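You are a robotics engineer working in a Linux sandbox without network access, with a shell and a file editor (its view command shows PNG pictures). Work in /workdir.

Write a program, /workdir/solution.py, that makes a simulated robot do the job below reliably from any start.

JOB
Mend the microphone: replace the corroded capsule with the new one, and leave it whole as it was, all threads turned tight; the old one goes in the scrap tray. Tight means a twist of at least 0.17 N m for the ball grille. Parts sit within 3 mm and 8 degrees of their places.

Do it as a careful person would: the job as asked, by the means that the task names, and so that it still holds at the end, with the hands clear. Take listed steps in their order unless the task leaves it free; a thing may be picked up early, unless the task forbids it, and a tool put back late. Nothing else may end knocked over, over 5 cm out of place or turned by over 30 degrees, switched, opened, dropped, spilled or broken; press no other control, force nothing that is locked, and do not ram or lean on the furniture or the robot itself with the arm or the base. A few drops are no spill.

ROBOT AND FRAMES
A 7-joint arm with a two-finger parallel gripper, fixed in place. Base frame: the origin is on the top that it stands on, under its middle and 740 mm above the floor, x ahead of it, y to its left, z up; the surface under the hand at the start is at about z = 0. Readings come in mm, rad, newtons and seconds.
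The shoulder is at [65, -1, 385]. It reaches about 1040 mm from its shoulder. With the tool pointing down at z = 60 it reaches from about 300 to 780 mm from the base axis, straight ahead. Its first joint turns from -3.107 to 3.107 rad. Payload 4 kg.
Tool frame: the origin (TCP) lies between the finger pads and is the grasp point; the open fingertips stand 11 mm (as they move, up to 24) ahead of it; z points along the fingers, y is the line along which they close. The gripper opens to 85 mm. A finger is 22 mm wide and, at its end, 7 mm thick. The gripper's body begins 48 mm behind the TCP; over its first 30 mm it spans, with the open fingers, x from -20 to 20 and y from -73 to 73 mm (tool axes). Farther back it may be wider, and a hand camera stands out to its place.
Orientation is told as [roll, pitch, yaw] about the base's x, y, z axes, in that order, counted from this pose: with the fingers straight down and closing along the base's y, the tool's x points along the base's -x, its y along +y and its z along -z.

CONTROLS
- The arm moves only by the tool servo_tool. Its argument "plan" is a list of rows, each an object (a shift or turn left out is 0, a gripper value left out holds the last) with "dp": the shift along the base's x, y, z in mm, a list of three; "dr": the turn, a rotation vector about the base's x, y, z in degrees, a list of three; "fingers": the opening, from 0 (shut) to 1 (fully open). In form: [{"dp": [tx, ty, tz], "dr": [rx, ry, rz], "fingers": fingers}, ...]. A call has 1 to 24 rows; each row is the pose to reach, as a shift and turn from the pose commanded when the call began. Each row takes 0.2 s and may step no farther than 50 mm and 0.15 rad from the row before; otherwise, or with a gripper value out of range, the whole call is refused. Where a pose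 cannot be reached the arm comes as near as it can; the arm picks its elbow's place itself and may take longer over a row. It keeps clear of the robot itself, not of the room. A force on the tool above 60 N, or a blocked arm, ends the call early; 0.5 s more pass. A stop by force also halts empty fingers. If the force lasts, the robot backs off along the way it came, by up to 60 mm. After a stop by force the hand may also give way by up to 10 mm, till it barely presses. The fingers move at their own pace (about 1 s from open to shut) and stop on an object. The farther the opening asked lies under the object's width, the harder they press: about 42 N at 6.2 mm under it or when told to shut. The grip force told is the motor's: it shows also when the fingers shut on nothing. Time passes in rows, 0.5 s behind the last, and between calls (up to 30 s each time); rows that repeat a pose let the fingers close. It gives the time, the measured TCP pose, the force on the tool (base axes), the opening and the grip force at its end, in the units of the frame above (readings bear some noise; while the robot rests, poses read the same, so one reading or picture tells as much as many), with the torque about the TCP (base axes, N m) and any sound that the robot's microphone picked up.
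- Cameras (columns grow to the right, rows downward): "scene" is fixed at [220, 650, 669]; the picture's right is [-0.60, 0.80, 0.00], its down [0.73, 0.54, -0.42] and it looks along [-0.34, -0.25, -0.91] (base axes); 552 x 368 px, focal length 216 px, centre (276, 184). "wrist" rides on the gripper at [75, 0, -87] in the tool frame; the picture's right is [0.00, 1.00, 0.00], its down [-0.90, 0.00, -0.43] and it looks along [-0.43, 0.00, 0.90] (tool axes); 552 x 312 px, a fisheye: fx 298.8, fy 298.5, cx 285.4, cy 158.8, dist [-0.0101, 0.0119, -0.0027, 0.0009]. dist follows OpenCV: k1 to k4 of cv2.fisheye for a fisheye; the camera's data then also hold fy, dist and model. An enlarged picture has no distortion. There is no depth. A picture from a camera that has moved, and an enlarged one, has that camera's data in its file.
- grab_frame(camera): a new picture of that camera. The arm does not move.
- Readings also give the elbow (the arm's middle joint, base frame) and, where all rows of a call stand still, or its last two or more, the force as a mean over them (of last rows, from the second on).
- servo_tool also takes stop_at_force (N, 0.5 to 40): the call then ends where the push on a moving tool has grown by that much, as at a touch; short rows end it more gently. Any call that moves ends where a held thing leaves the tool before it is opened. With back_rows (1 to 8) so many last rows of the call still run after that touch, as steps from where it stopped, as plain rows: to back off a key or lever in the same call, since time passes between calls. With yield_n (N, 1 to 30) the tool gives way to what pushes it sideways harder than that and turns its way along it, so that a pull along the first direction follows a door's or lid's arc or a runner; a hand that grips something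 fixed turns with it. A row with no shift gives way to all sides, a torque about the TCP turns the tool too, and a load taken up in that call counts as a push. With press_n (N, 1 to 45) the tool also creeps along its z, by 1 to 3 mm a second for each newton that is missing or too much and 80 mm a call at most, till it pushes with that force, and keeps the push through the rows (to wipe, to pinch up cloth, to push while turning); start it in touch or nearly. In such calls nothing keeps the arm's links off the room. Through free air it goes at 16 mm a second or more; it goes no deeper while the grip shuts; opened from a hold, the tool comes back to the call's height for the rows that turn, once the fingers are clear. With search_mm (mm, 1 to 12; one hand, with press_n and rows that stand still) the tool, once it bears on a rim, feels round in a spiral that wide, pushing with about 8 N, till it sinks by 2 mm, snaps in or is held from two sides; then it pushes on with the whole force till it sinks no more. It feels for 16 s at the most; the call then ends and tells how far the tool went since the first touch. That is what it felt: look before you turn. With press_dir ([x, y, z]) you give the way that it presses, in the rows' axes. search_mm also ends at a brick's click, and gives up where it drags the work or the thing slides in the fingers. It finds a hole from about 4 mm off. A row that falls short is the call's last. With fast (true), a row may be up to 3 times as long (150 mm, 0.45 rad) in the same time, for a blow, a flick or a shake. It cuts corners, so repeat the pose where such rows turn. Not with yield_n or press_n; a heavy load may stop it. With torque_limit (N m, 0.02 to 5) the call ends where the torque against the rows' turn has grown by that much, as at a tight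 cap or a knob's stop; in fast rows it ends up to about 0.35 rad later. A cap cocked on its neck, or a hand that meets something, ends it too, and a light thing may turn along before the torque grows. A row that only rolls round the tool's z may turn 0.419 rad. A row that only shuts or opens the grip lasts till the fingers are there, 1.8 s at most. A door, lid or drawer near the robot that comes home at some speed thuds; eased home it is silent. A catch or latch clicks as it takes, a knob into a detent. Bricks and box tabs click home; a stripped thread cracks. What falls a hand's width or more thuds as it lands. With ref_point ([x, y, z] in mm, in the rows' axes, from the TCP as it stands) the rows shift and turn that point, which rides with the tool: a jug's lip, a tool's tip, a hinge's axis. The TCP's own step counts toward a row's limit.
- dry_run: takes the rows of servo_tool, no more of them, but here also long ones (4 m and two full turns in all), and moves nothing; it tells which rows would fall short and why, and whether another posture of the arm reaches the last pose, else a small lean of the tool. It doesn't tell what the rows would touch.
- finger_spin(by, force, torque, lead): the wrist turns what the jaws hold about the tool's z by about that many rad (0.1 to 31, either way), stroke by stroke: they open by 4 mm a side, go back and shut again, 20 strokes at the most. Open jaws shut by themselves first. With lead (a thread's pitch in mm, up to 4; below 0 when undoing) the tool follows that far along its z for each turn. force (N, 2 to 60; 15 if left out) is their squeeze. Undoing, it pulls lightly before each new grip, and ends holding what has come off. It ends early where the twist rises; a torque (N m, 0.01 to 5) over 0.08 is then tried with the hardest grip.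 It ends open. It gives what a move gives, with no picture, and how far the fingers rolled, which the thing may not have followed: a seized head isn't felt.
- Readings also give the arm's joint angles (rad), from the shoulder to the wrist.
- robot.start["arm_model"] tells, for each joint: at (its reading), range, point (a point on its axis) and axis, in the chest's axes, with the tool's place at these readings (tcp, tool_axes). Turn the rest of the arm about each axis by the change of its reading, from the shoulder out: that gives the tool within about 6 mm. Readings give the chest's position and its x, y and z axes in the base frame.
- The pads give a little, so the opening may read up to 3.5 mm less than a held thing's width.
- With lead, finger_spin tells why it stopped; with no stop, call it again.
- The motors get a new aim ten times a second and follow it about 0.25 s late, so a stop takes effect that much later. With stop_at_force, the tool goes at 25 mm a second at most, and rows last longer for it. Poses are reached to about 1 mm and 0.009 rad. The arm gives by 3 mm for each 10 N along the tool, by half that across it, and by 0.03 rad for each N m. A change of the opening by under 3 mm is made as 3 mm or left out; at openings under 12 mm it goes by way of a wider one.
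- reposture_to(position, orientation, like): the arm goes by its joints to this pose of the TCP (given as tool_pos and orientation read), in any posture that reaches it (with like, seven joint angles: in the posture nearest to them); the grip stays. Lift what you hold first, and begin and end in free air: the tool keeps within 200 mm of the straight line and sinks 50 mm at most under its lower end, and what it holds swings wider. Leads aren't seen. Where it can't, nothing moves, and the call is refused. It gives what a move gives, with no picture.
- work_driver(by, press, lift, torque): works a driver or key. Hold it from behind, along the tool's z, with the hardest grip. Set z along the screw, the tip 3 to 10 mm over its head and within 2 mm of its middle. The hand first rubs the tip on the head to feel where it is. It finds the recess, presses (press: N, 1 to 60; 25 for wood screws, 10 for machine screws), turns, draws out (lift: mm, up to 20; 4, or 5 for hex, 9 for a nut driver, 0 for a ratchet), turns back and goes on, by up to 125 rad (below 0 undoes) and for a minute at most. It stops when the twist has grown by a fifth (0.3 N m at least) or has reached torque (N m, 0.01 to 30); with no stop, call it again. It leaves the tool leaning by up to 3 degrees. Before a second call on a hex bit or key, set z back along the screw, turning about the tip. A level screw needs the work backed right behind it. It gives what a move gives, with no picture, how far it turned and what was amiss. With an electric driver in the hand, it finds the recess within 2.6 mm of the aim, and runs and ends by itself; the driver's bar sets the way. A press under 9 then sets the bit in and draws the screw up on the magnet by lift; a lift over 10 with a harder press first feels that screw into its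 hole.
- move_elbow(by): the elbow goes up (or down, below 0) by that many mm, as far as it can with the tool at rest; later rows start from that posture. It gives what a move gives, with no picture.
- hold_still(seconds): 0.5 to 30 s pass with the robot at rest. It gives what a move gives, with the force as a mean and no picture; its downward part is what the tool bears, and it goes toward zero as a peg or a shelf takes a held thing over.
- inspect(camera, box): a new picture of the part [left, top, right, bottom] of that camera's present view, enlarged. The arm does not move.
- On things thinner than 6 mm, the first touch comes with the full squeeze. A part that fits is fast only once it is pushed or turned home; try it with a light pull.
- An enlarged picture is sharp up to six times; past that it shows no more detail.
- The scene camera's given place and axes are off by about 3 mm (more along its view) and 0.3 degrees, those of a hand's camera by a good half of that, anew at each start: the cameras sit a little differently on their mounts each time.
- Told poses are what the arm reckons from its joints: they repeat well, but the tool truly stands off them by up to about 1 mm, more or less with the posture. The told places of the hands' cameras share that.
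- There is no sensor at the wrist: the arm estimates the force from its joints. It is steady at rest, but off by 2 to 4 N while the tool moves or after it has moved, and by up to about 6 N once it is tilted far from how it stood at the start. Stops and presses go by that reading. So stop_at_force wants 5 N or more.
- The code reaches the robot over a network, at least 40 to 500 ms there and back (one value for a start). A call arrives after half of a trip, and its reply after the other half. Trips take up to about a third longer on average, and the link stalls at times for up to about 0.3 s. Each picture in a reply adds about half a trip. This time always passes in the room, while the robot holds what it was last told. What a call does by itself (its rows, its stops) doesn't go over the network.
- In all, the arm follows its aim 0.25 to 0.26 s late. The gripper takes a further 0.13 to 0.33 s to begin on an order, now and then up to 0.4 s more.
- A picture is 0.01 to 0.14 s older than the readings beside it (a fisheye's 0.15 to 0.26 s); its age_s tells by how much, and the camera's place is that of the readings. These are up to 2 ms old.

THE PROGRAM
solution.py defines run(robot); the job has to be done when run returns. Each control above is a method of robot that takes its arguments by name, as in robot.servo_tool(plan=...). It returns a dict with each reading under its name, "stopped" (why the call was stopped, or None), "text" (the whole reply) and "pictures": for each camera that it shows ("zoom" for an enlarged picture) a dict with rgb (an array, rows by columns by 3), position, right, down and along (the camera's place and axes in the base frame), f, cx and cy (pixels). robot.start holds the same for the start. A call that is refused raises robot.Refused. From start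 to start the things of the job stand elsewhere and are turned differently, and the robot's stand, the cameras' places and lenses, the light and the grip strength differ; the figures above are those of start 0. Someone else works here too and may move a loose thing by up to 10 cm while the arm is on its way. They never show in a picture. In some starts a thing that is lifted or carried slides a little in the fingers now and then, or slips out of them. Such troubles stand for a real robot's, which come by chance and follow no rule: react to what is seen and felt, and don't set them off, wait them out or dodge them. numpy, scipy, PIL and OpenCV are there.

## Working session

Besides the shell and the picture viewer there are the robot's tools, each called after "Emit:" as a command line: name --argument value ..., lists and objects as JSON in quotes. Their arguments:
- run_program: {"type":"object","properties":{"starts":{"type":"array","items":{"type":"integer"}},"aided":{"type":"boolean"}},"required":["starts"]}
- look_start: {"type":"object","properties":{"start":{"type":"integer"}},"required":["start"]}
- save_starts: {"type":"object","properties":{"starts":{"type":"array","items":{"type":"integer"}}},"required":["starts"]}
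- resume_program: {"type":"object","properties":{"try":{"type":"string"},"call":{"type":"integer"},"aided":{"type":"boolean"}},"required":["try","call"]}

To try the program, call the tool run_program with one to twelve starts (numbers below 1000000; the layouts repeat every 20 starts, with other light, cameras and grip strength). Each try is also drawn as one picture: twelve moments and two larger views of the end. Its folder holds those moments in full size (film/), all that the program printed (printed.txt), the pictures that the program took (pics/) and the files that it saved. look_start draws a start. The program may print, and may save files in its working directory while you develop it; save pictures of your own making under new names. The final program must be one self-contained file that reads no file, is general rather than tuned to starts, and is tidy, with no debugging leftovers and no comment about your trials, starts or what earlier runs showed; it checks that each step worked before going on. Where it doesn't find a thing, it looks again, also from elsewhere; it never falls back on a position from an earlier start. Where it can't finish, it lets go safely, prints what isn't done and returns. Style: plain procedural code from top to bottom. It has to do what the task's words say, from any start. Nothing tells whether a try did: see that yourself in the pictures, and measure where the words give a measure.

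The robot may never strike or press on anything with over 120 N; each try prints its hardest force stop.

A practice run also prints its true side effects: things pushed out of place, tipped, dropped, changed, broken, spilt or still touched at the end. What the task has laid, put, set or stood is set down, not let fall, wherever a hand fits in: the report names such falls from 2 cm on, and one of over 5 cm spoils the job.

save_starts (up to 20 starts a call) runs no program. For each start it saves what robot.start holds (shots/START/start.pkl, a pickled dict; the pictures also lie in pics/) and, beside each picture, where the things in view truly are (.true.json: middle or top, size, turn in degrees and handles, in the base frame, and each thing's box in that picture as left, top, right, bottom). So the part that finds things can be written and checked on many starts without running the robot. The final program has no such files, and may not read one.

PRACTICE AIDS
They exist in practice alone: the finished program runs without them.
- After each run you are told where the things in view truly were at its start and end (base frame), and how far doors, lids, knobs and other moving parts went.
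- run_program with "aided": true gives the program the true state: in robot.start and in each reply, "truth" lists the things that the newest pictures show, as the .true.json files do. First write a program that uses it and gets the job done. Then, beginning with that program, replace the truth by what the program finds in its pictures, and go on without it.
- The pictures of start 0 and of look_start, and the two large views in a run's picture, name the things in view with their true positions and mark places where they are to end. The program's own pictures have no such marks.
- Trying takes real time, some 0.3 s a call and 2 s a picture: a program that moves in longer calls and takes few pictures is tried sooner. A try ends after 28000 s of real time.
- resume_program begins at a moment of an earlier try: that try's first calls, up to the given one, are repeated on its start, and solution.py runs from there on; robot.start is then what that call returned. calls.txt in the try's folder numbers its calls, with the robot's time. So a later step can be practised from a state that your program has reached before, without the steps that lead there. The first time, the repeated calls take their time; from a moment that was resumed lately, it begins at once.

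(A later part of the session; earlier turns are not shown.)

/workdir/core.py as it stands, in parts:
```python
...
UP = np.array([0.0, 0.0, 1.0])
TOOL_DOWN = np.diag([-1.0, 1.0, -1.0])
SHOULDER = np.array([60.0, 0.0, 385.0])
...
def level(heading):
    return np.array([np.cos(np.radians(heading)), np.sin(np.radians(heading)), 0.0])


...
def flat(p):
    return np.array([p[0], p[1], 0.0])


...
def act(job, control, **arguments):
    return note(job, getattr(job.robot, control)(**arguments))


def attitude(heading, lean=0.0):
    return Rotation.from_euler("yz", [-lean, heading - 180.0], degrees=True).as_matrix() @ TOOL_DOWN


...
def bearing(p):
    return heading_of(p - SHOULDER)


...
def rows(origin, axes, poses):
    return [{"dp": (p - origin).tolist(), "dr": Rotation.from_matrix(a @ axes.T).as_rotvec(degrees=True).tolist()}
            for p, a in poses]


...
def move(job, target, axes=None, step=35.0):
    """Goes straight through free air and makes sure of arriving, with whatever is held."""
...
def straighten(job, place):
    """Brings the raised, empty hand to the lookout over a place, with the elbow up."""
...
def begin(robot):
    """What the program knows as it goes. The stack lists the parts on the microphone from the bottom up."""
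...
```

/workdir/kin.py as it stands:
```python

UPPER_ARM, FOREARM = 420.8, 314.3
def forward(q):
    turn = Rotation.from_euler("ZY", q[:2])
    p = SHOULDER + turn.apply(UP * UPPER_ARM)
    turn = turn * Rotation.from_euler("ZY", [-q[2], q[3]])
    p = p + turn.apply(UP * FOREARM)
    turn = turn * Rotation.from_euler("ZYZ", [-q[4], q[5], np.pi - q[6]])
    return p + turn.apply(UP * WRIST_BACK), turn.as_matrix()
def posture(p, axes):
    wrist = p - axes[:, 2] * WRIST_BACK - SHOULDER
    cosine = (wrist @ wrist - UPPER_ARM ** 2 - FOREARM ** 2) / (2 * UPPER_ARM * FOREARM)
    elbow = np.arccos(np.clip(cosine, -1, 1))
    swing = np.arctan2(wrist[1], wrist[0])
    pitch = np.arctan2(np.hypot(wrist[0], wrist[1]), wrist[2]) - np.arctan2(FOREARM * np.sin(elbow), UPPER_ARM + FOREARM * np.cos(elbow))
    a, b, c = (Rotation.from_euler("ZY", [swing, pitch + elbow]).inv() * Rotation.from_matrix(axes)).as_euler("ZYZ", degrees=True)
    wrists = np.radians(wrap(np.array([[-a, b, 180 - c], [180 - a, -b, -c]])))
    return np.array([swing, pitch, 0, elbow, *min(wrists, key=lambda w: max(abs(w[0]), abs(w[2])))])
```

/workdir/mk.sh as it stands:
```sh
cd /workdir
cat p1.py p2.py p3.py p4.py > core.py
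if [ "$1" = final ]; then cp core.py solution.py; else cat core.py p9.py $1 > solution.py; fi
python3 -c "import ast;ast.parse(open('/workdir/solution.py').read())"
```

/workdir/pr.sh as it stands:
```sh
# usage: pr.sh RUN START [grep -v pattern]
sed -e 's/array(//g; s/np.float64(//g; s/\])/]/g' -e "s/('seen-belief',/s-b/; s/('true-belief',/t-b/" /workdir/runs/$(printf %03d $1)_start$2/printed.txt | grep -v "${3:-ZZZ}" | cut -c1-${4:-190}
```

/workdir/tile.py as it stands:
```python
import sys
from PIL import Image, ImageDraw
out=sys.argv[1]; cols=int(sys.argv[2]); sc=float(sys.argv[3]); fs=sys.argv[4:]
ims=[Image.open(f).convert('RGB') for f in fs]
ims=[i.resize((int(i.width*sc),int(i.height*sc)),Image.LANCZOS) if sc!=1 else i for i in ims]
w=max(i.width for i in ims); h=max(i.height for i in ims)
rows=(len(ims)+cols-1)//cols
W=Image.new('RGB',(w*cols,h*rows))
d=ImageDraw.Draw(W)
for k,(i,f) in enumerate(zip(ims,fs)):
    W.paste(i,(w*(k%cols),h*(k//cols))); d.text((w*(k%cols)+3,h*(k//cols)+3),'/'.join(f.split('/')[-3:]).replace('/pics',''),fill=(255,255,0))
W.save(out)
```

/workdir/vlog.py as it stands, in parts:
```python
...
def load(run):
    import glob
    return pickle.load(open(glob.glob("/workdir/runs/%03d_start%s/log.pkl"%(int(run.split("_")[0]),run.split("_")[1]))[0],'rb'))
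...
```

```bash
cd /workdir && sh pr.sh 24 9 | head -40; ls shots; cat shots/9/pics/*scene*.true.json | head -60; ls shots/9/pics
```

```text
   REFUSED reposture_to it found no way there; nothing moved
   REFUSED reposture_to it found no way there; nothing moved
Setback: the arm did not get there.
#7 t9 withdraw [] q [ 2.5  0.9  1.6  1.4 -0.9  1.7  1.9]
   REFUSED reposture_to it found no way there; nothing moved
   REFUSED reposture_to it found no way there; nothing moved
#12 t13 take_stock [] q [ 2.5  0.9  1.5  1.5 -0.9  1.6  2.7]
   REFUSED reposture_to it found no way there; nothing moved
   REFUSED reposture_to it found no way there; nothing moved
Setback: the arm did not get there.
#19 t19 withdraw [] q [ 2.5  0.9  1.5  1.5 -0.9  1.6  2.7]
   REFUSED reposture_to it found no way there; nothing moved
   REFUSED reposture_to it found no way there; nothing moved
#23 t22 take_stock [] q [ 2.5  0.9  1.5  1.5 -0.9  1.6  3.1]
   REFUSED reposture_to it found no way there; nothing moved
   REFUSED reposture_to it found no way there; nothing moved
Setback: the arm did not get there.
#30 t27 withdraw [] q [ 2.5  0.9  1.5  1.5 -0.9  1.6  3.1]
   REFUSED reposture_to it found no way there; nothing moved
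   REFUSED reposture_to it found no way there; nothing moved
#34 t29 take_stock [] q [ 2.5  0.9  1.5  1.5 -0.9  1.5  3.1]
   REFUSED reposture_to it found no way there; nothing moved
   REFUSED reposture_to it found no way there; nothing moved
Setback: the arm did not get there.
#41 t34 withdraw [] q [ 2.5  0.9  1.5  1.5 -0.9  1.5  3.1]
   REFUSED reposture_to it found no way there; nothing moved
   REFUSED reposture_to it found no way there; nothing moved
#45 t37 take_stock [] q [ 2.5  0.9  1.5  1.5 -0.9  1.5  3.1]
   REFUSED reposture_to it found no way there; nothing moved
   REFUSED reposture_to it found no way there; nothing moved
Setback: the arm did not get there.
#52 t42 withdraw [] q [ 2.5  0.9  1.5  1.5 -0.9  1.5  3.1]
   REFUSED reposture_to it found no way there; nothing moved
   REFUSED reposture_to it found no way there; nothing moved
#56 t44 take_stock [] q [ 2.5  0.9  1.5  1.5 -0.9  1.5  3.1]
   REFUSED reposture_to it found no way there; nothing moved
   REFUSED reposture_to it found no way there; nothing moved
Setback: the arm did not get there.
#63 t50 withdraw [] q [ 2.5  0.9  1.5  1.5 -0.9  1.5  3.1]
   REFUSED reposture_to it found no way there; nothing moved
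0
1
2
3
4
5
6
7
8
9
{"time_s": 0.0, "things": [{"name": "new capsule", "centre": [191.0, 660.0, 12.0], "size": [24.0, 24.0, 37.0], "yaw": -7.0, "tilt": 90, "foot_top_z": [0.0, 24.0], "box": [284, 295, 295, 308]}, {"name": "ball grille", "centre": [100.0, 570.0, 145.0], "size": [52.0, 52.0, 54.0], "yaw": -90.0, "tilt": 0, "foot_top_z": [118.0, 172.0], "box": [277, 259, 294, 278]}, {"name": "scrap tray", "top": [125.0, 826.0, 4.0], "size": [100.0, 75.0], "yaw": -122.0}]}000_scene.json
000_scene.png
000_scene.true.json
000_wrist.json
000_wrist.png
000_wrist.true.json
```

Emit:
look_start --start 9

```text
clock: 0.0
tool_pos: [-195.6, 385.2, 428.0]
orientation: [0.0, 0.0, 0.0]
force: [0.0, 0.0, 0.0]
wrist_torque: [0.0, 0.0, 0.0]
gripper_width: 85.3
grip_force: 0.1
joint angles: [2.592, 0.405, 0.682, 1.351, -0.251, 1.473, 1.216]
elbow: [-81.1, 94.0, 770.1]
chest position: [-0.2, -0.2, 384.8]
chest axes: [[1.0, 0.0004, 0.0], [-0.0004, 1.0, 0.0], [0.0, 0.0, 1.0]]
pictures: runs/025_start9/pics/000_scene.png, runs/025_start9/pics/000_wrist.png
```

```bash
cd /workdir && python3 -c "
import cv2
a=cv2.imread('runs/025_start9/pics/000_scene.png');print(a.shape)
a=cv2.resize(a,None,fx=2.4 if a.shape[1]<700 else 1,fy=2.4 if a.shape[1]<700 else 1,interpolation=cv2.INTER_CUBIC);cv2.imwrite('/tmp/a.png',a)"; cat runs/025_start9/pics/000_scene.json; python3 -c "
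import pickle
for s in range(10):
    d=pickle.load(open(f'/workdir/shots/{s}/start.pkl','rb'))
    print(s,d['tool_pos'],d['orientation'],d['joint angles'],d['elbow'],d['pictures']['scene']['position'])
print(d.keys()); print(d['text'])
"
```

```text
(368, 552, 3)
{"position": [50.0, 500.0, 829.0], "right": [-0.5941, 0.8044, 0.0], "down": [0.7797, 0.5758, -0.246], "along": [-0.1979, -0.1461, -0.9693], "f": 212.5, "cx": 276.0, "cy": 184.0, "age_s": 0.105}0 [101.3, 448.1, 396.7] [0.0, -0.002, 0.0] [1.461, 0.351, -0.023, 1.457, 0.01, 1.332, 1.656] [81.1, 143.1, 780.0] [220. 650. 669.]
1 [542.1, 145.1, 383.9] [0.0, -0.002, -0.002] [-0.136, 0.599, -0.784, 1.274, 0.414, 1.428, 2.527] [290.0, -39.0, 735.0] [ 400. -650.  669.]
2 [451.4, 87.2, 418.4] [0.0, 0.0, 0.0] [-0.55, 0.429, -1.14, 1.536, 0.391, 1.429, 2.531] [200.1, -96.0, 769.9] [ 50.  650.  668.9]
3 [332.2, 317.3, 372.5] [0.0, 0.0, -0.003] [0.815, 0.297, -0.059, 1.618, 0.017, 1.229, 2.262] [148.2, 84.9, 787.1] [ 50. 500. 829.]
4 [-92.0, 365.0, 451.0] [0.002, 0.0, 0.001] [1.253, 0.335, -0.998, 1.468, 0.283, 1.489, 0.894] [109.1, 123.9, 784.1] [220. 650. 829.]
5 [7.9, 459.9, 349.5] [0.0, -0.002, 0.0] [1.625, 0.415, -0.084, 1.518, 0.038, 1.208, 1.426] [55.9, 169.9, 770.0] [220. 650. 829.]
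6 [430.0, 332.9, 377.4] [0.0, 0.0, 0.0] [0.682, 0.475, -0.075, 1.33, 0.035, 1.337, 2.382] [211.9, 116.9, 759.0] [220. 650. 669.]
7 [-2.2, 375.6, 443.1] [0.002, 0.0, 0.0] [1.698, 0.168, -0.038, 1.553, 0.007, 1.419, 1.403] [56.0, 70.0, 800.0] [220. 500. 669.]
8 [414.0, 198.9, 410.0] [0.0, 0.0, 0.002] [0.037, 0.304, -0.637, 1.55, 0.183, 1.349, 2.452] [182.0, -1.9, 787.0] [220. 650. 829.]
9 [-195.6, 385.2, 428.0] [0.0, 0.0, 0.0] [2.592, 0.405, 0.682, 1.351, -0.251, 1.473, 1.216] [-81.1, 94.0, 770.1] [ 50. 500. 829.]
dict_keys(['stopped', 'text', 'clock', 'tool_pos', 'orientation', 'force', 'wrist_torque', 'gripper_width', 'grip_force', 'joint angles', 'elbow', 'chest position', 'chest axes', 'pictures', 'arm_model'])
clock: 0.0
tool_pos: [-195.6, 385.2, 428.0]
orientation: [0.0, 0.0, 0.0]
force: [0.0, 0.0, 0.0]
wrist_torque: [0.0, 0.0, 0.0]
gripper_width: 85.3
grip_force: 0.1
joint angles: [2.592, 0.405, 0.682, 1.351, -0.251, 1.473, 1.216]
elbow: [-81.1, 94.0, 770.1]
chest position: [-0.2, -0.2, 384.8]
chest axes: [[1.0, 0.0004, 0.0], [-0.0004, 1.0, 0.0], [0.0, 0.0, 1.0]]
```

View /tmp/a.png

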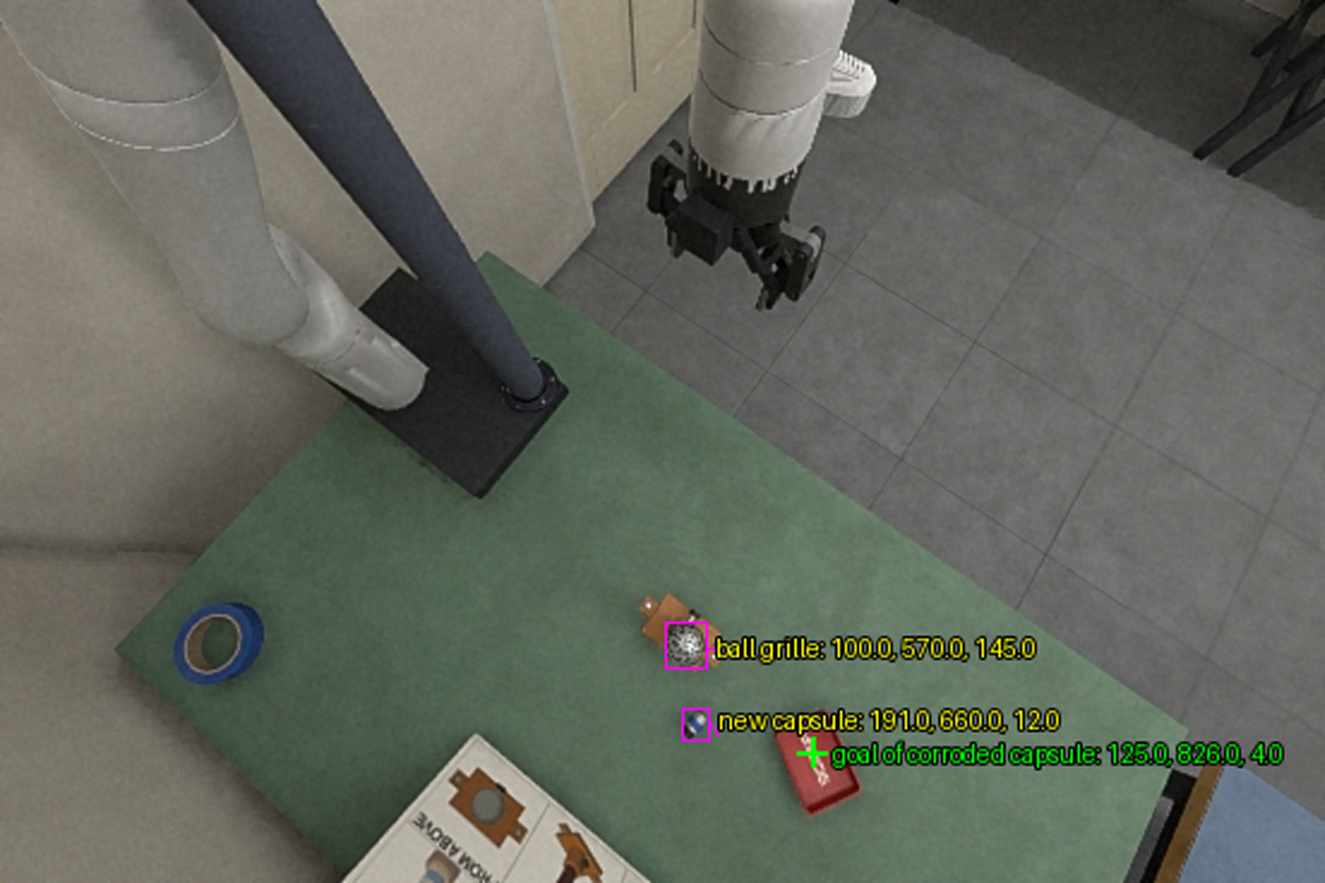

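```bash
cd /workdir && cat > m.py <<'EOF'

def run(robot):
    job = begin(robot)
    np.set_printoptions(precision=2, suppress=True)
    b0 = bearing(job.tcp)
    for r, z in ((460, 428), (400, 500), (350, 550), (350, 600), (330, 640), (420, 600)):
        poses = [(flat(SHOULDER) + level(b0) * r + UP * z, job.axes)]
        for b in np.linspace(b0, 86, 8)[1:]:
            poses.append((flat(SHOULDER) + level(b) * r + UP * z, job.axes))
        poses.append((flat(SHOULDER) + level(86) * 570 + UP * 330, job.axes))
        print(r, z, robot.dry_run(plan=rows(job.tcp, job.axes, poses))["text"][:700])
    def st(w): print(w, job.tcp, np.array(job.reading['joint angles']), job.reading['elbow'], job.reading['stopped'], job.reading['force'])
    try:
        move(job, flat(SHOULDER) + level(b0) * 350 + UP * 600); st('up')
    except Setback as e: print(e); st('up fail')
    robot.grab_frame(camera='scene')
    for b in np.linspace(b0, 86, 4)[1:]:
        try:
            move(job, flat(SHOULDER) + level(b) * 350 + UP * 600); st('swing')
        except Setback as e: print(e); st('fail')
    robot.grab_frame(camera='scene')
    try:
        straighten(job, np.array([100.,570,0])); st('straight')
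    except Setback as e: print(e); st('fail')
EOF
sh mk.sh final; cat core.py m.py > solution.py
```

```text
(no output)
```

Emit:
run_program --starts '[9]' --aided true

```text
start 9: the program ran to its end; ended at 26 s after 35 calls; force stops 0; side effects: none; picture: runs/026_start9/film.png
truly, at the start (base frame, mm): new capsule middle [191.0, 660.0, 12.0], turned -7.0 degrees; ball grille middle [100.0, 570.0, 145.0], turned -90.0 degrees; scrap tray top [125.0, 826.0, 4.0], turned -122.0 degrees
truly, at the end (base frame, mm): new capsule middle [191.0, 660.0, 12.0], turned -7.0 degrees; ball grille middle [100.0, 570.0, 145.0], turned -90.0 degrees; scrap tray top [125.0, 826.0, 4.0], turned -122.0 degrees
460 428 would fall short: row 6, 7, 8, 9 (row 6: the arm would meet the robot's body; short by 27.0 mm and 0.0 rad; another posture of the arm reaches the last pose)
400 500 would fall short: row 7, 8, 9 (row 7: the arm would meet the robot's body; short by 13.0 mm and 0.0 rad; another posture of the arm reaches the last pose)
350 550 would fall short: row 1, 2, 3, 4, 5, 6, 7, 8, 9 (row 1: joint 1, 6 at its end (1 is at the shoulder); short by 28.0 mm and 0.0 rad; another posture of the arm reaches the last pose)
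350 600 would fall short: row 1, 2, 3, 4, 5, 6, 7, 8, 9 (row 1: joint 1, 6 at its end (1 is at the shoulder); short by 42.0 mm and 0.0 rad; another posture of the arm reaches the last pose)
330 640 would fall short: row 1, 2, 3, 4, 5, 6, 7, 8, 9 (row 1: the arm would meet the robot's body; short by 83.0 mm and 0.0 rad; another posture of the arm reaches the last pose)
420 600 would fall short: row 1, 2, 3, 4, 5, 6, 7, 8, 9 (row 1: the arm would meet the robot's body; short by 6.0 mm and 0.0 rad; another posture of the arm reaches the last pose)
the arm did not get there
up fail [-145.1  313.1  567.5] [ 3.06  0.58  1.89  1.19 -0.63  2.05  1.7 ] [-175.0, 32.9, 733.0] None [-0.1, 0.9, -0.3]
the arm did not get there
fail [-139.3  314.2  569.8] [ 3.05  0.57  1.89  1.19 -0.62  2.05  1.7 ] [-170.9, 34.1, 735.1] None [-0.2, 0.5, -0.5]
the arm did not get there
fail [-139.3  314.2  569.8] [ 3.05  0.57  1.89  1.19 -0.62  2.05  1.7 ] [-170.9, 34.1, 735.1] None [-0.2, 0.5, -0.5]
the arm did not get there
fail [-139.3  314.2  569.8] [ 3.05  0.57  1.89  1.19 -0.62  2.05  1.7 ] [-170.9, 34.1, 735.1] None [-0.2, 0.5, -0.5]
the arm did not get there
fail [-139.3  314.2  569.8] [ 3.05  0.57  1.89  1.19 -0.62  2.05  1.7 ] [-170.9, 34.1, 735.1] None [-0.2, 0.4, -0.4]
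```

View /workdir/runs/026_start9/film.png

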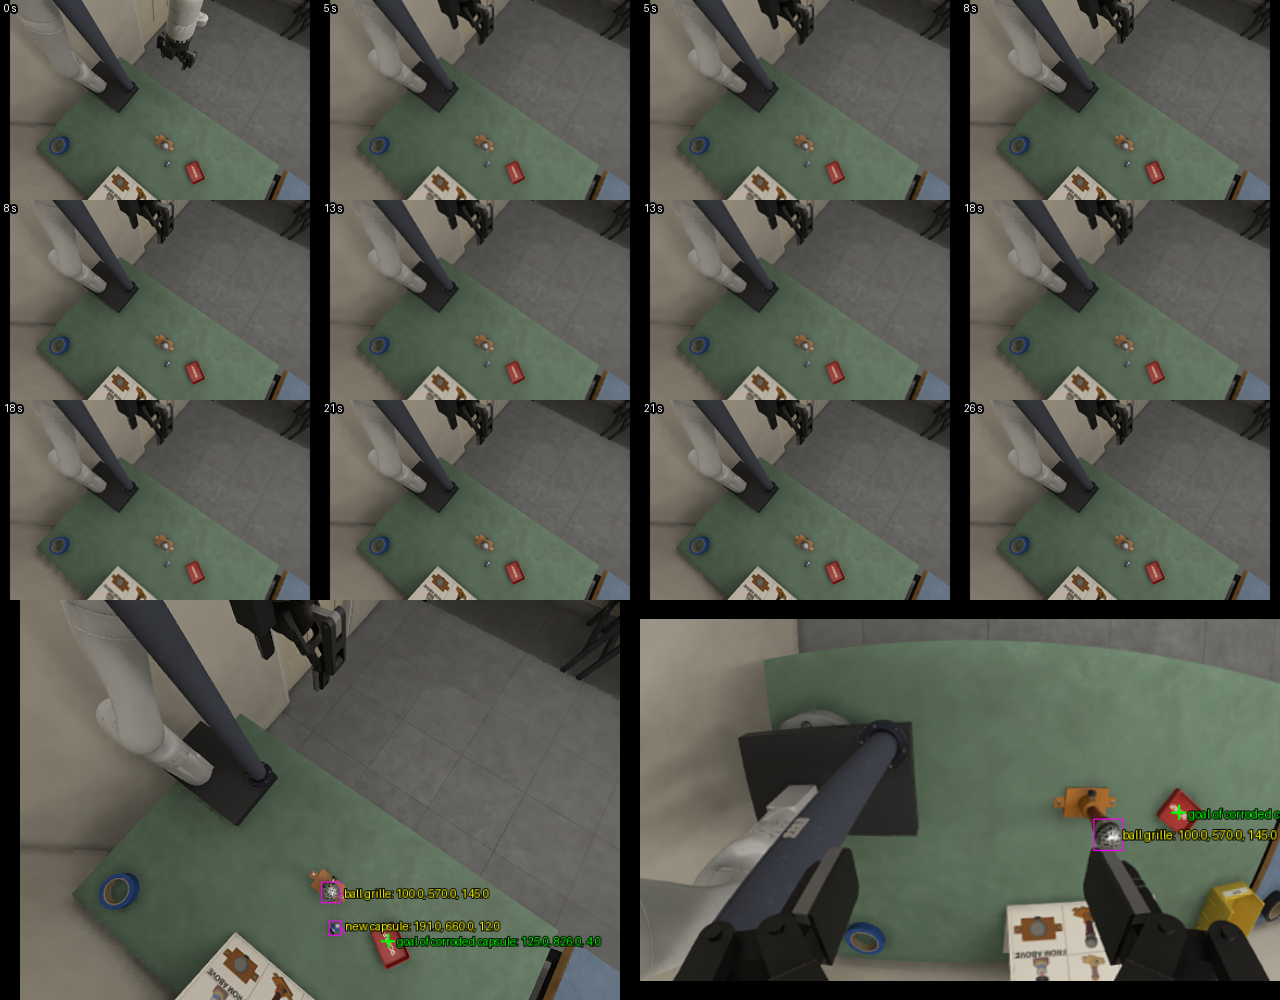

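```bash
cd /workdir && python3 -c "
import pickle,pprint
d=pickle.load(open('/workdir/shots/9/start.pkl','rb'))
pprint.pprint(d['arm_model'],width=200)
"; ls runs/026_start9/film runs/026_start9/pics
```

```text
{'at': [2.59181, 0.40457, 0.68242, 1.35158, -0.25203, 1.47219, 1.21649],
 'axis': [[0.0, 0.0, 1.0], [-0.5224, -0.8527, 0.0], [0.3357, -0.2057, -0.9193], [-0.8998, -0.3589, -0.2483], [0.3452, -0.9334, 0.0983], [-0.9379, -0.3469, -0.0001], [0.0, -0.0001, 1.0]],
 'point': [[60.0, 0.0, -128.3], [62.8, 4.6, 0.0], [-4.5, 53.3, 193.4], [-80.8, 94.3, 385.2], [-158.5, 286.5, 363.2], [-195.2, 385.3, 352.7], [-195.4, 385.3, 185.3]],
 'range': [[-3.05433, 3.05433], [-2.19911, 2.19911], [-3.05433, 3.05433], [0.03491, 2.53073], [-3.05433, 3.05433], [-2.04204, 2.04204], [-3.05433, 3.05433]],
 'slides': [False, False, False, False, False, False, False],
 'tcp': [-195.4, 385.3, 43.2],
 'tool_axes': [[-1.0, 0.0002, 0.0], [0.0002, 1.0, 0.0001], [0.0, 0.0001, -1.0]]}
runs/026_start9/film:
00_0s.png
01_5s.png
02_5s.png
03_8s.png
04_8s.png
05_13s.png
06_13s.png
07_18s.png
08_18s.png
09_21s.png
10_21s.png
11_26s.png

runs/026_start9/pics:
000_scene.json
000_scene.png
000_wrist.json
000_wrist.png
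013_scene.json
013_scene.png
031_scene.json
031_scene.png
```

```bash
cd /workdir && cat > m.py <<'EOF'

def run(robot):
    job = begin(robot)
    np.set_printoptions(precision=2, suppress=True)
    def st(w): print(w, job.tcp, np.array(job.reading['joint angles']), job.reading['elbow'], job.reading['stopped'], job.reading['force'])
    for p, h, l in (((300,380,560), 60, 0), ((300,380,560), 40, 40), ((250,300,620), 20, 65), ((150,430,620), 0, 60)):
        try:
            move(job, np.array(p,float), attitude(h, l)); st('ok')
        except Setback as e: print(e); st('fail')
        robot.grab_frame(camera='wrist')
EOF
cat core.py m.py > solution.py
```

```text
(no output)
```

Emit:
run_program --starts '[3]' --aided true

```text
start 3: the program ran to its end; ended at 21 s after 20 calls; force stops 0; side effects: none; picture: runs/027_start3/film.png
truly, at the start (base frame, mm): new capsule middle [208.0, 463.0, 12.0], turned 63.0 degrees; ball grille middle [100.0, 570.0, 145.0], turned -90.0 degrees; scrap tray top [231.0, 577.0, 4.0], turned -22.0 degrees
truly, at the end (base frame, mm): new capsule middle [208.0, 463.0, 12.0], turned 63.0 degrees; ball grille middle [100.0, 570.0, 145.0], turned -90.0 degrees; scrap tray top [231.0, 577.0, 4.0], turned -22.0 degrees
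ok [299.5 380.  560.4] [ 1.15  0.36  0.26  0.93 -0.09  1.86  0.12] [125.0, 133.2, 779.0] None [1.2, 0.7, -0.7]
the arm did not get there
fail [298.8 377.6 556.5] [ 0.93  0.48 -0.1   0.76 -0.01  2.05 -0.07] [179.9, 152.0, 758.1] None [-0.2, 1.2, -0.1]
the arm did not get there
fail [294.3 368.  561.8] [ 0.76  0.48 -0.38  0.77  0.05  2.05 -0.18] [203.0, 127.9, 759.0] None [0.1, 1.8, -1.3]
the arm did not get there
fail [281.  371.8 568.7] [ 0.65  0.49 -0.58  0.78  0.06  2.05 -0.35] [220.1, 115.1, 757.0] None [1.6, 1.0, -0.9]
```

```bash
cd /workdir && cat > m.py <<'EOF'

def run(robot):
    job = begin(robot)
    np.set_printoptions(precision=2, suppress=True)
    def st(w): print(w, job.tcp, np.array(job.reading['joint angles']), job.reading['elbow'], job.reading['stopped'], job.reading['force'])
    move(job, np.array([330,330,560.]), attitude(60, 0)); st('a')
    move(job, np.array([330,450,760.]), attitude(60, -60)); st('a')
    move(job, np.array([100,480,900.]), attitude(110, -90)); st('a')
    robot.grab_frame(camera='wrist')
    for h in (150,170):
      for xy in ((-65,138),(-65,200),(-20,138),(-120,138)):
        a=attitude(h,-90)
        poses=[(np.array([-40,330,1000.]),attitude(130,-90))]+[(np.array([*xy,z],float),a) for z in range(1000,560,-25)]
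        print(h,xy,robot.dry_run(plan=rows(job.tcp, job.axes, poses))["text"][:400])
    try:
        move(job, np.array([-100,300,950.]), attitude(150, -80)); st('a')
    except Setback: st('f')
    robot.grab_frame(camera='wrist')
    try:
        move(job, np.array([-60,260,900.]), attitude(160, -55)); st('a')
    except Setback: st('f')
    robot.grab_frame(camera='wrist')
EOF
cat core.py m.py > solution.py
```

```text
(no output)
```

Emit:
run_program --starts '[3]' --aided true

```text
start 3: the program ran to its end; ended at 22 s after 16 calls; force stops 0; side effects: none; picture: runs/028_start3/film.png
truly, at the start (base frame, mm): new capsule middle [208.0, 463.0, 12.0], turned 63.0 degrees; ball grille middle [100.0, 570.0, 145.0], turned -90.0 degrees; scrap tray top [231.0, 577.0, 4.0], turned -22.0 degrees
truly, at the end (base frame, mm): new capsule middle [208.0, 463.0, 12.0], turned 63.0 degrees; ball grille middle [100.0, 570.0, 145.0], turned -90.0 degrees; scrap tray top [231.0, 577.0, 4.0], turned -22.0 degrees
a [330.2 329.9 559.8] [ 1.05  0.29  0.27  1.02 -0.08  1.83  0.23] [126.0, 104.2, 787.0] None [0.8, 1.5, -0.8]
a [329.3 450.9 760.6] [ 1.15 -0.09  0.11  1.29 -0.01  0.9   0.02] [50.0, -35.1, 804.0] None [4.8, 0.6, -4.0]
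a [100.4 479.3 899.9] [ 1.45 -0.17  0.4   1.41 -1.25  0.93  1.17] [57.2, -71.0, 800.1] None [6.8, 3.9, -3.2]
150 (-65, 138) would fall short: row 6, 7, 8, 9, 10, 11, 12, 13, 14, 15, 16, 17, 18, 19 (row 6: the arm would meet the robot's body; short by 5.0 mm and 0.0 rad; no clear posture reaches the last pose from here)
150 (-65, 200) would fall short: row 5, 6, 7, 8, 9, 10, 11, 12, 13, 14, 15, 16, 17, 18, 19 (row 5: the arm would meet the robot's body; short by 19.0 mm and 0.0 rad; no clear posture reaches the last pose from here)
150 (-20, 138) would fall short: row 7, 8, 9, 10, 11, 12, 13, 14, 15, 16, 17, 18, 19 (row 7: the arm would meet the robot's body; short by 26.0 mm and 0.0 rad; another posture of the arm reaches the last pose)
150 (-120, 138) would fall short: row 7, 8, 9, 10, 11, 12, 13, 14, 15, 16, 17, 18, 19 (row 7: the arm would meet the robot's body; short by 14.0 mm and 0.0 rad; no clear posture reaches the last pose from here)
170 (-65, 138) would fall short: row 6, 7, 8, 9, 10, 11, 12, 13, 14, 15, 16, 17, 18, 19 (row 6: the arm would meet the robot's body; short by 5.0 mm and 0.0 rad; no clear posture reaches the last pose from here)
170 (-65, 200) would fall short: row 5, 6, 7, 8, 9, 10, 11, 12, 13, 14, 15, 16, 17, 18, 19 (row 5: the arm would meet the robot's body; short by 16.0 mm and 0.0 rad; no clear posture reaches the last pose from here)
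170 (-20, 138) would fall short: row 7, 8, 9, 10, 11, 12, 13, 14, 15, 16, 17, 18, 19 (row 7: the arm would meet the robot's body; short by 26.0 mm and 0.0 rad; another posture of the arm reaches the last pose)
170 (-120, 138) would fall short: row 6, 7, 8, 9, 10, 11, 12, 13, 14, 15, 16, 17, 18, 19 (row 6: the arm would meet the robot's body; short by 19.0 mm and 0.0 rad; no clear posture reaches the last pose from here)
a [-100.3  299.4  949.6] [ 1.6  -0.18  0.42  1.03 -1.29  1.63  0.87] [67.9, -71.1, 799.9] None [5.3, 4.7, -1.1]
a [-59.9 260.7 900.4] [ 0.5   0.26 -1.43  0.35 -0.55  2.05  0.51] [156.1, 39.8, 793.2] None [2.6, 2.8, -1.1]
```

```bash
cd /workdir && ls runs/028_start3/pics; python3 tile.py /tmp/a.png 2 1.2 $(ls runs/028_start3/pics/*wrist.png | tail -3)
```

```text
000_scene.json
000_scene.png
000_wrist.json
000_wrist.png
005_wrist.json
005_wrist.png
016_wrist.json
016_wrist.png
019_wrist.json
019_wrist.png
```

View /tmp/a.png

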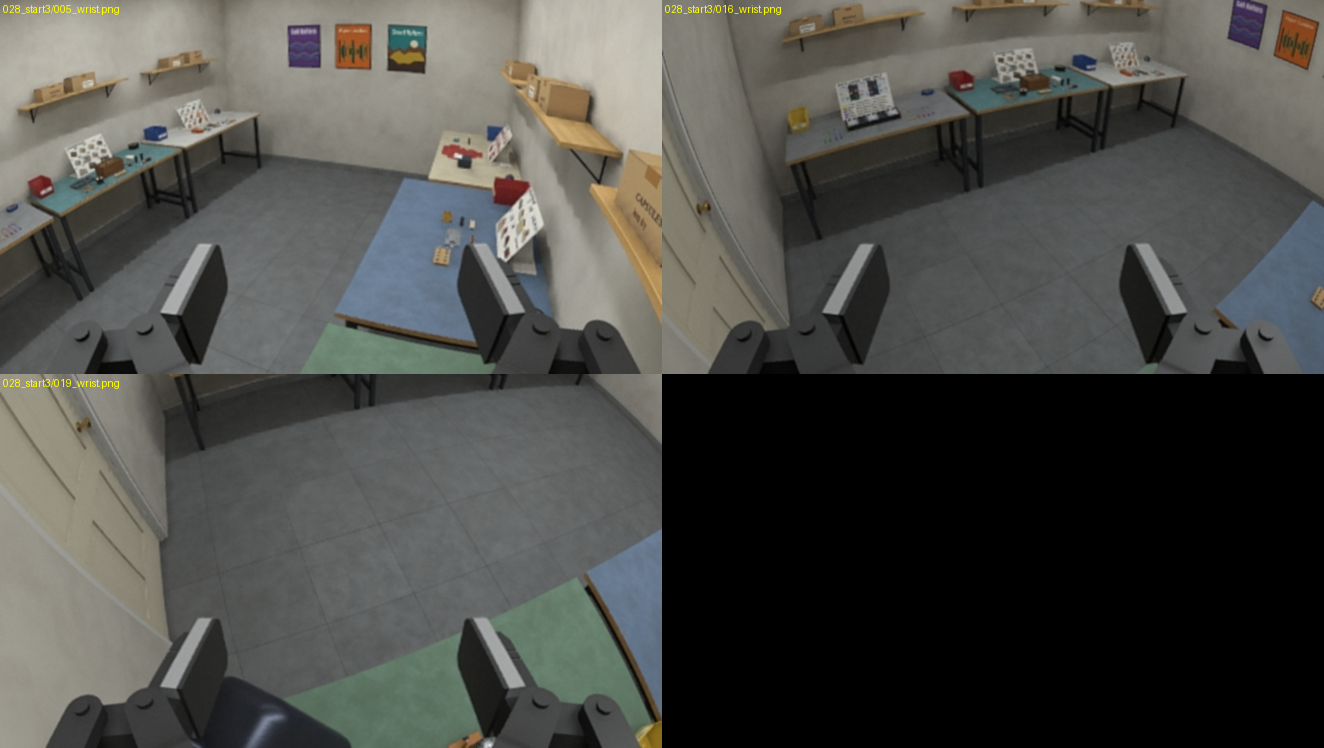

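```bash
cd /workdir && python3 tile.py /tmp/a.png 2 1.3 shots/1/pics/000_scene.png shots/2/pics/000_scene.png shots/4/pics/000_scene.png shots/9/pics/000_wrist.png; for s in 1 2 4; do cat shots/$s/pics/000_scene.json; echo; done; cat shots/9/pics/000_wrist.json; cat runs/028_start3/pics/019_wrist.json
```

```text
{"position": [400.0, -650.0, 669.0], "right": [0.6288, -0.7776, 0.0], "down": [-0.4512, -0.3648, -0.8145], "along": [0.6333, 0.5121, -0.5802], "f": 211.3, "cx": 276.0, "cy": 184.0, "age_s": 0.081}
{"position": [50.0, 650.0, 668.9], "right": [-0.1322, -0.9912, 0.0], "down": [-0.5671, 0.0757, -0.8202], "along": [0.813, -0.1085, -0.5721], "f": 235.6, "cx": 276.0, "cy": 184.0, "age_s": 0.103}
{"position": [220.0, 650.0, 829.0], "right": [-0.1134, 0.9935, 0.0], "down": [0.8817, 0.1007, -0.461], "along": [-0.458, -0.0523, -0.8874], "f": 218.3, "cx": 276.0, "cy": 184.0, "age_s": 0.102}
{"position": [-271.5, 385.0, 514.9], "right": [0.0002, 1.0, 0.0017], "down": [0.9034, -0.0009, 0.4288], "along": [0.4288, 0.0014, -0.9034], "f": 298.8, "cx": 285.4, "cy": 158.8, "fy": 298.5, "dist": [-0.0101, 0.0119, -0.0027, 0.0009], "model": "fisheye", "age_s": 0.227}{"position": [-31.4, 251.5, 1011.5], "right": [0.3423, 0.9396, -0.0052], "down": [0.8139, -0.2993, -0.4982], "along": [-0.4696, 0.1663, -0.867], "f": 298.8, "cx": 285.4, "cy": 158.8, "fy": 298.5, "dist": [-0.0101, 0.0119, -0.0027, 0.0009], "model": "fisheye", "age_s": 0.179}
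```

View /tmp/a.png

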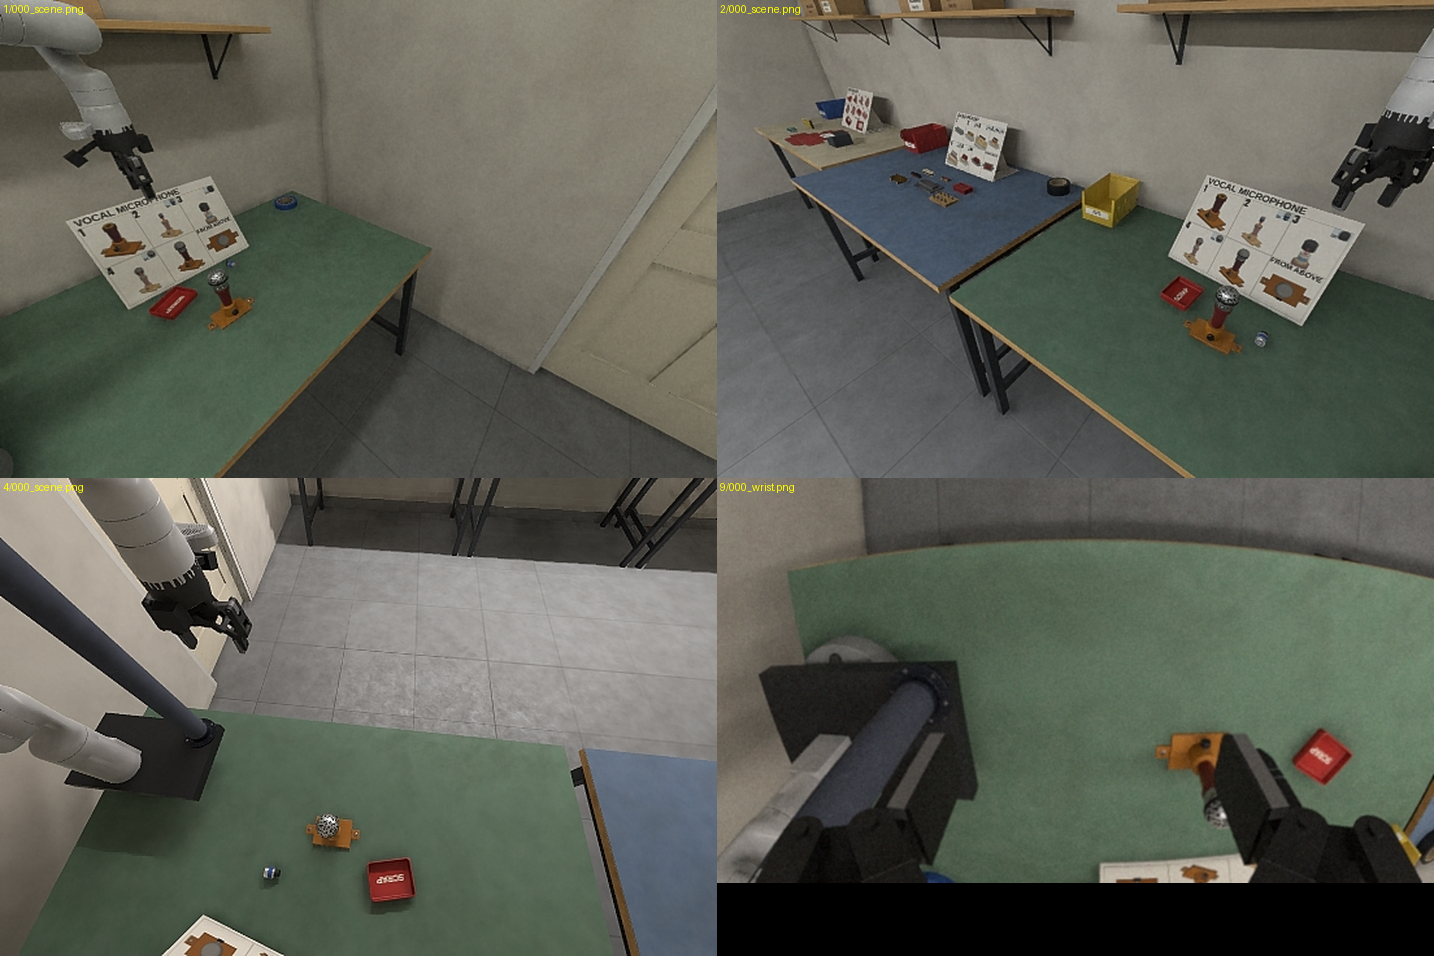

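```bash
cd /workdir && cat > m.py <<'EOF'

def go_joints(job, q):
    p, axes = forward(q)
    try:
        act(job, "reposture_to", position=p.tolist(), orientation=Rotation.from_matrix(axes @ TOOL_DOWN).as_euler("xyz").tolist(), like=list(map(float, q)))
        print('ok', np.array(q), p, '->', job.tcp, np.array(job.reading['joint angles']), job.reading['stopped'], job.reading['clock'])
        return True
    except job.robot.Refused as e:
        print('refused', np.array(q), p, e)
        return False

def run(robot):
    job = begin(robot)
    np.set_printoptions(precision=2, suppress=True)
    q = np.array(job.reading['joint angles'])
    up = np.array([q[0], 0, 0, 0.5, 0, 1.2, q[6]])
    if not go_joints(job, up):
        for t in (0.33, 0.66, 1): go_joints(job, q + (up - q) * t)
    up[0] = 1.5
    go_joints(job, up)
    q = np.array(job.reading['joint angles'])
    down = np.array([1.5, 0.6, 0, 1.3, 0, 1.2, q[6]])
    if not go_joints(job, down):
        for t in (0.33, 0.66, 1): go_joints(job, q + (down - q) * t)
    straighten(job, np.array([100., 570, 0])); print(job.tcp, job.reading['joint angles'])
EOF
cat core.py kin.py m.py > solution.py
```

```text
(no output)
```

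Emit:
run_program --starts '[9]' --aided true

```text
start 9: the program ran to its end; ended at 12 s after 5 calls; force stops 0; side effects: none; picture: runs/029_start9/film.png
truly, at the start (base frame, mm): new capsule middle [191.0, 660.0, 12.0], turned -7.0 degrees; ball grille middle [100.0, 570.0, 145.0], turned -90.0 degrees; scrap tray top [125.0, 826.0, 4.0], turned -122.0 degrees
truly, at the end (base frame, mm): new capsule middle [191.0, 660.0, 12.0], turned -7.0 degrees; ball grille middle [100.0, 570.0, 145.0], turned -90.0 degrees; scrap tray top [125.0, 826.0, 4.0], turned -122.0 degrees; scrap tray middle [125.0, 826.0, 11.0], turned -122.0 degrees
ok [2.59 0.   0.   0.5  0.   1.2  1.22] [-330.64  239.28 1041.68] -> [-330.2  239.  1041.8] [ 2.57  0.   -0.02  0.49 -0.    1.2   1.22] None 3.3
ok [1.5  0.   0.   0.5  0.   1.2  1.22] [  92.4   456.95 1041.68] -> [  92.8  457.3 1041.3] [ 1.86 -0.01  0.37  0.5  -0.01  1.21  1.22] None 6.8
ok [1.5  0.6  0.   1.3  0.   1.2  1.22] [ 98.76 546.54 320.96] -> [ 98.8 546.3 320.7] [ 1.47  0.6  -0.05  1.3   0.03  1.2   1.2 ] None 9.8
[ 99.8 569.4 329.6] [1.6, 0.681, 0.202, 1.129, -0.131, 1.342, 1.29]
```

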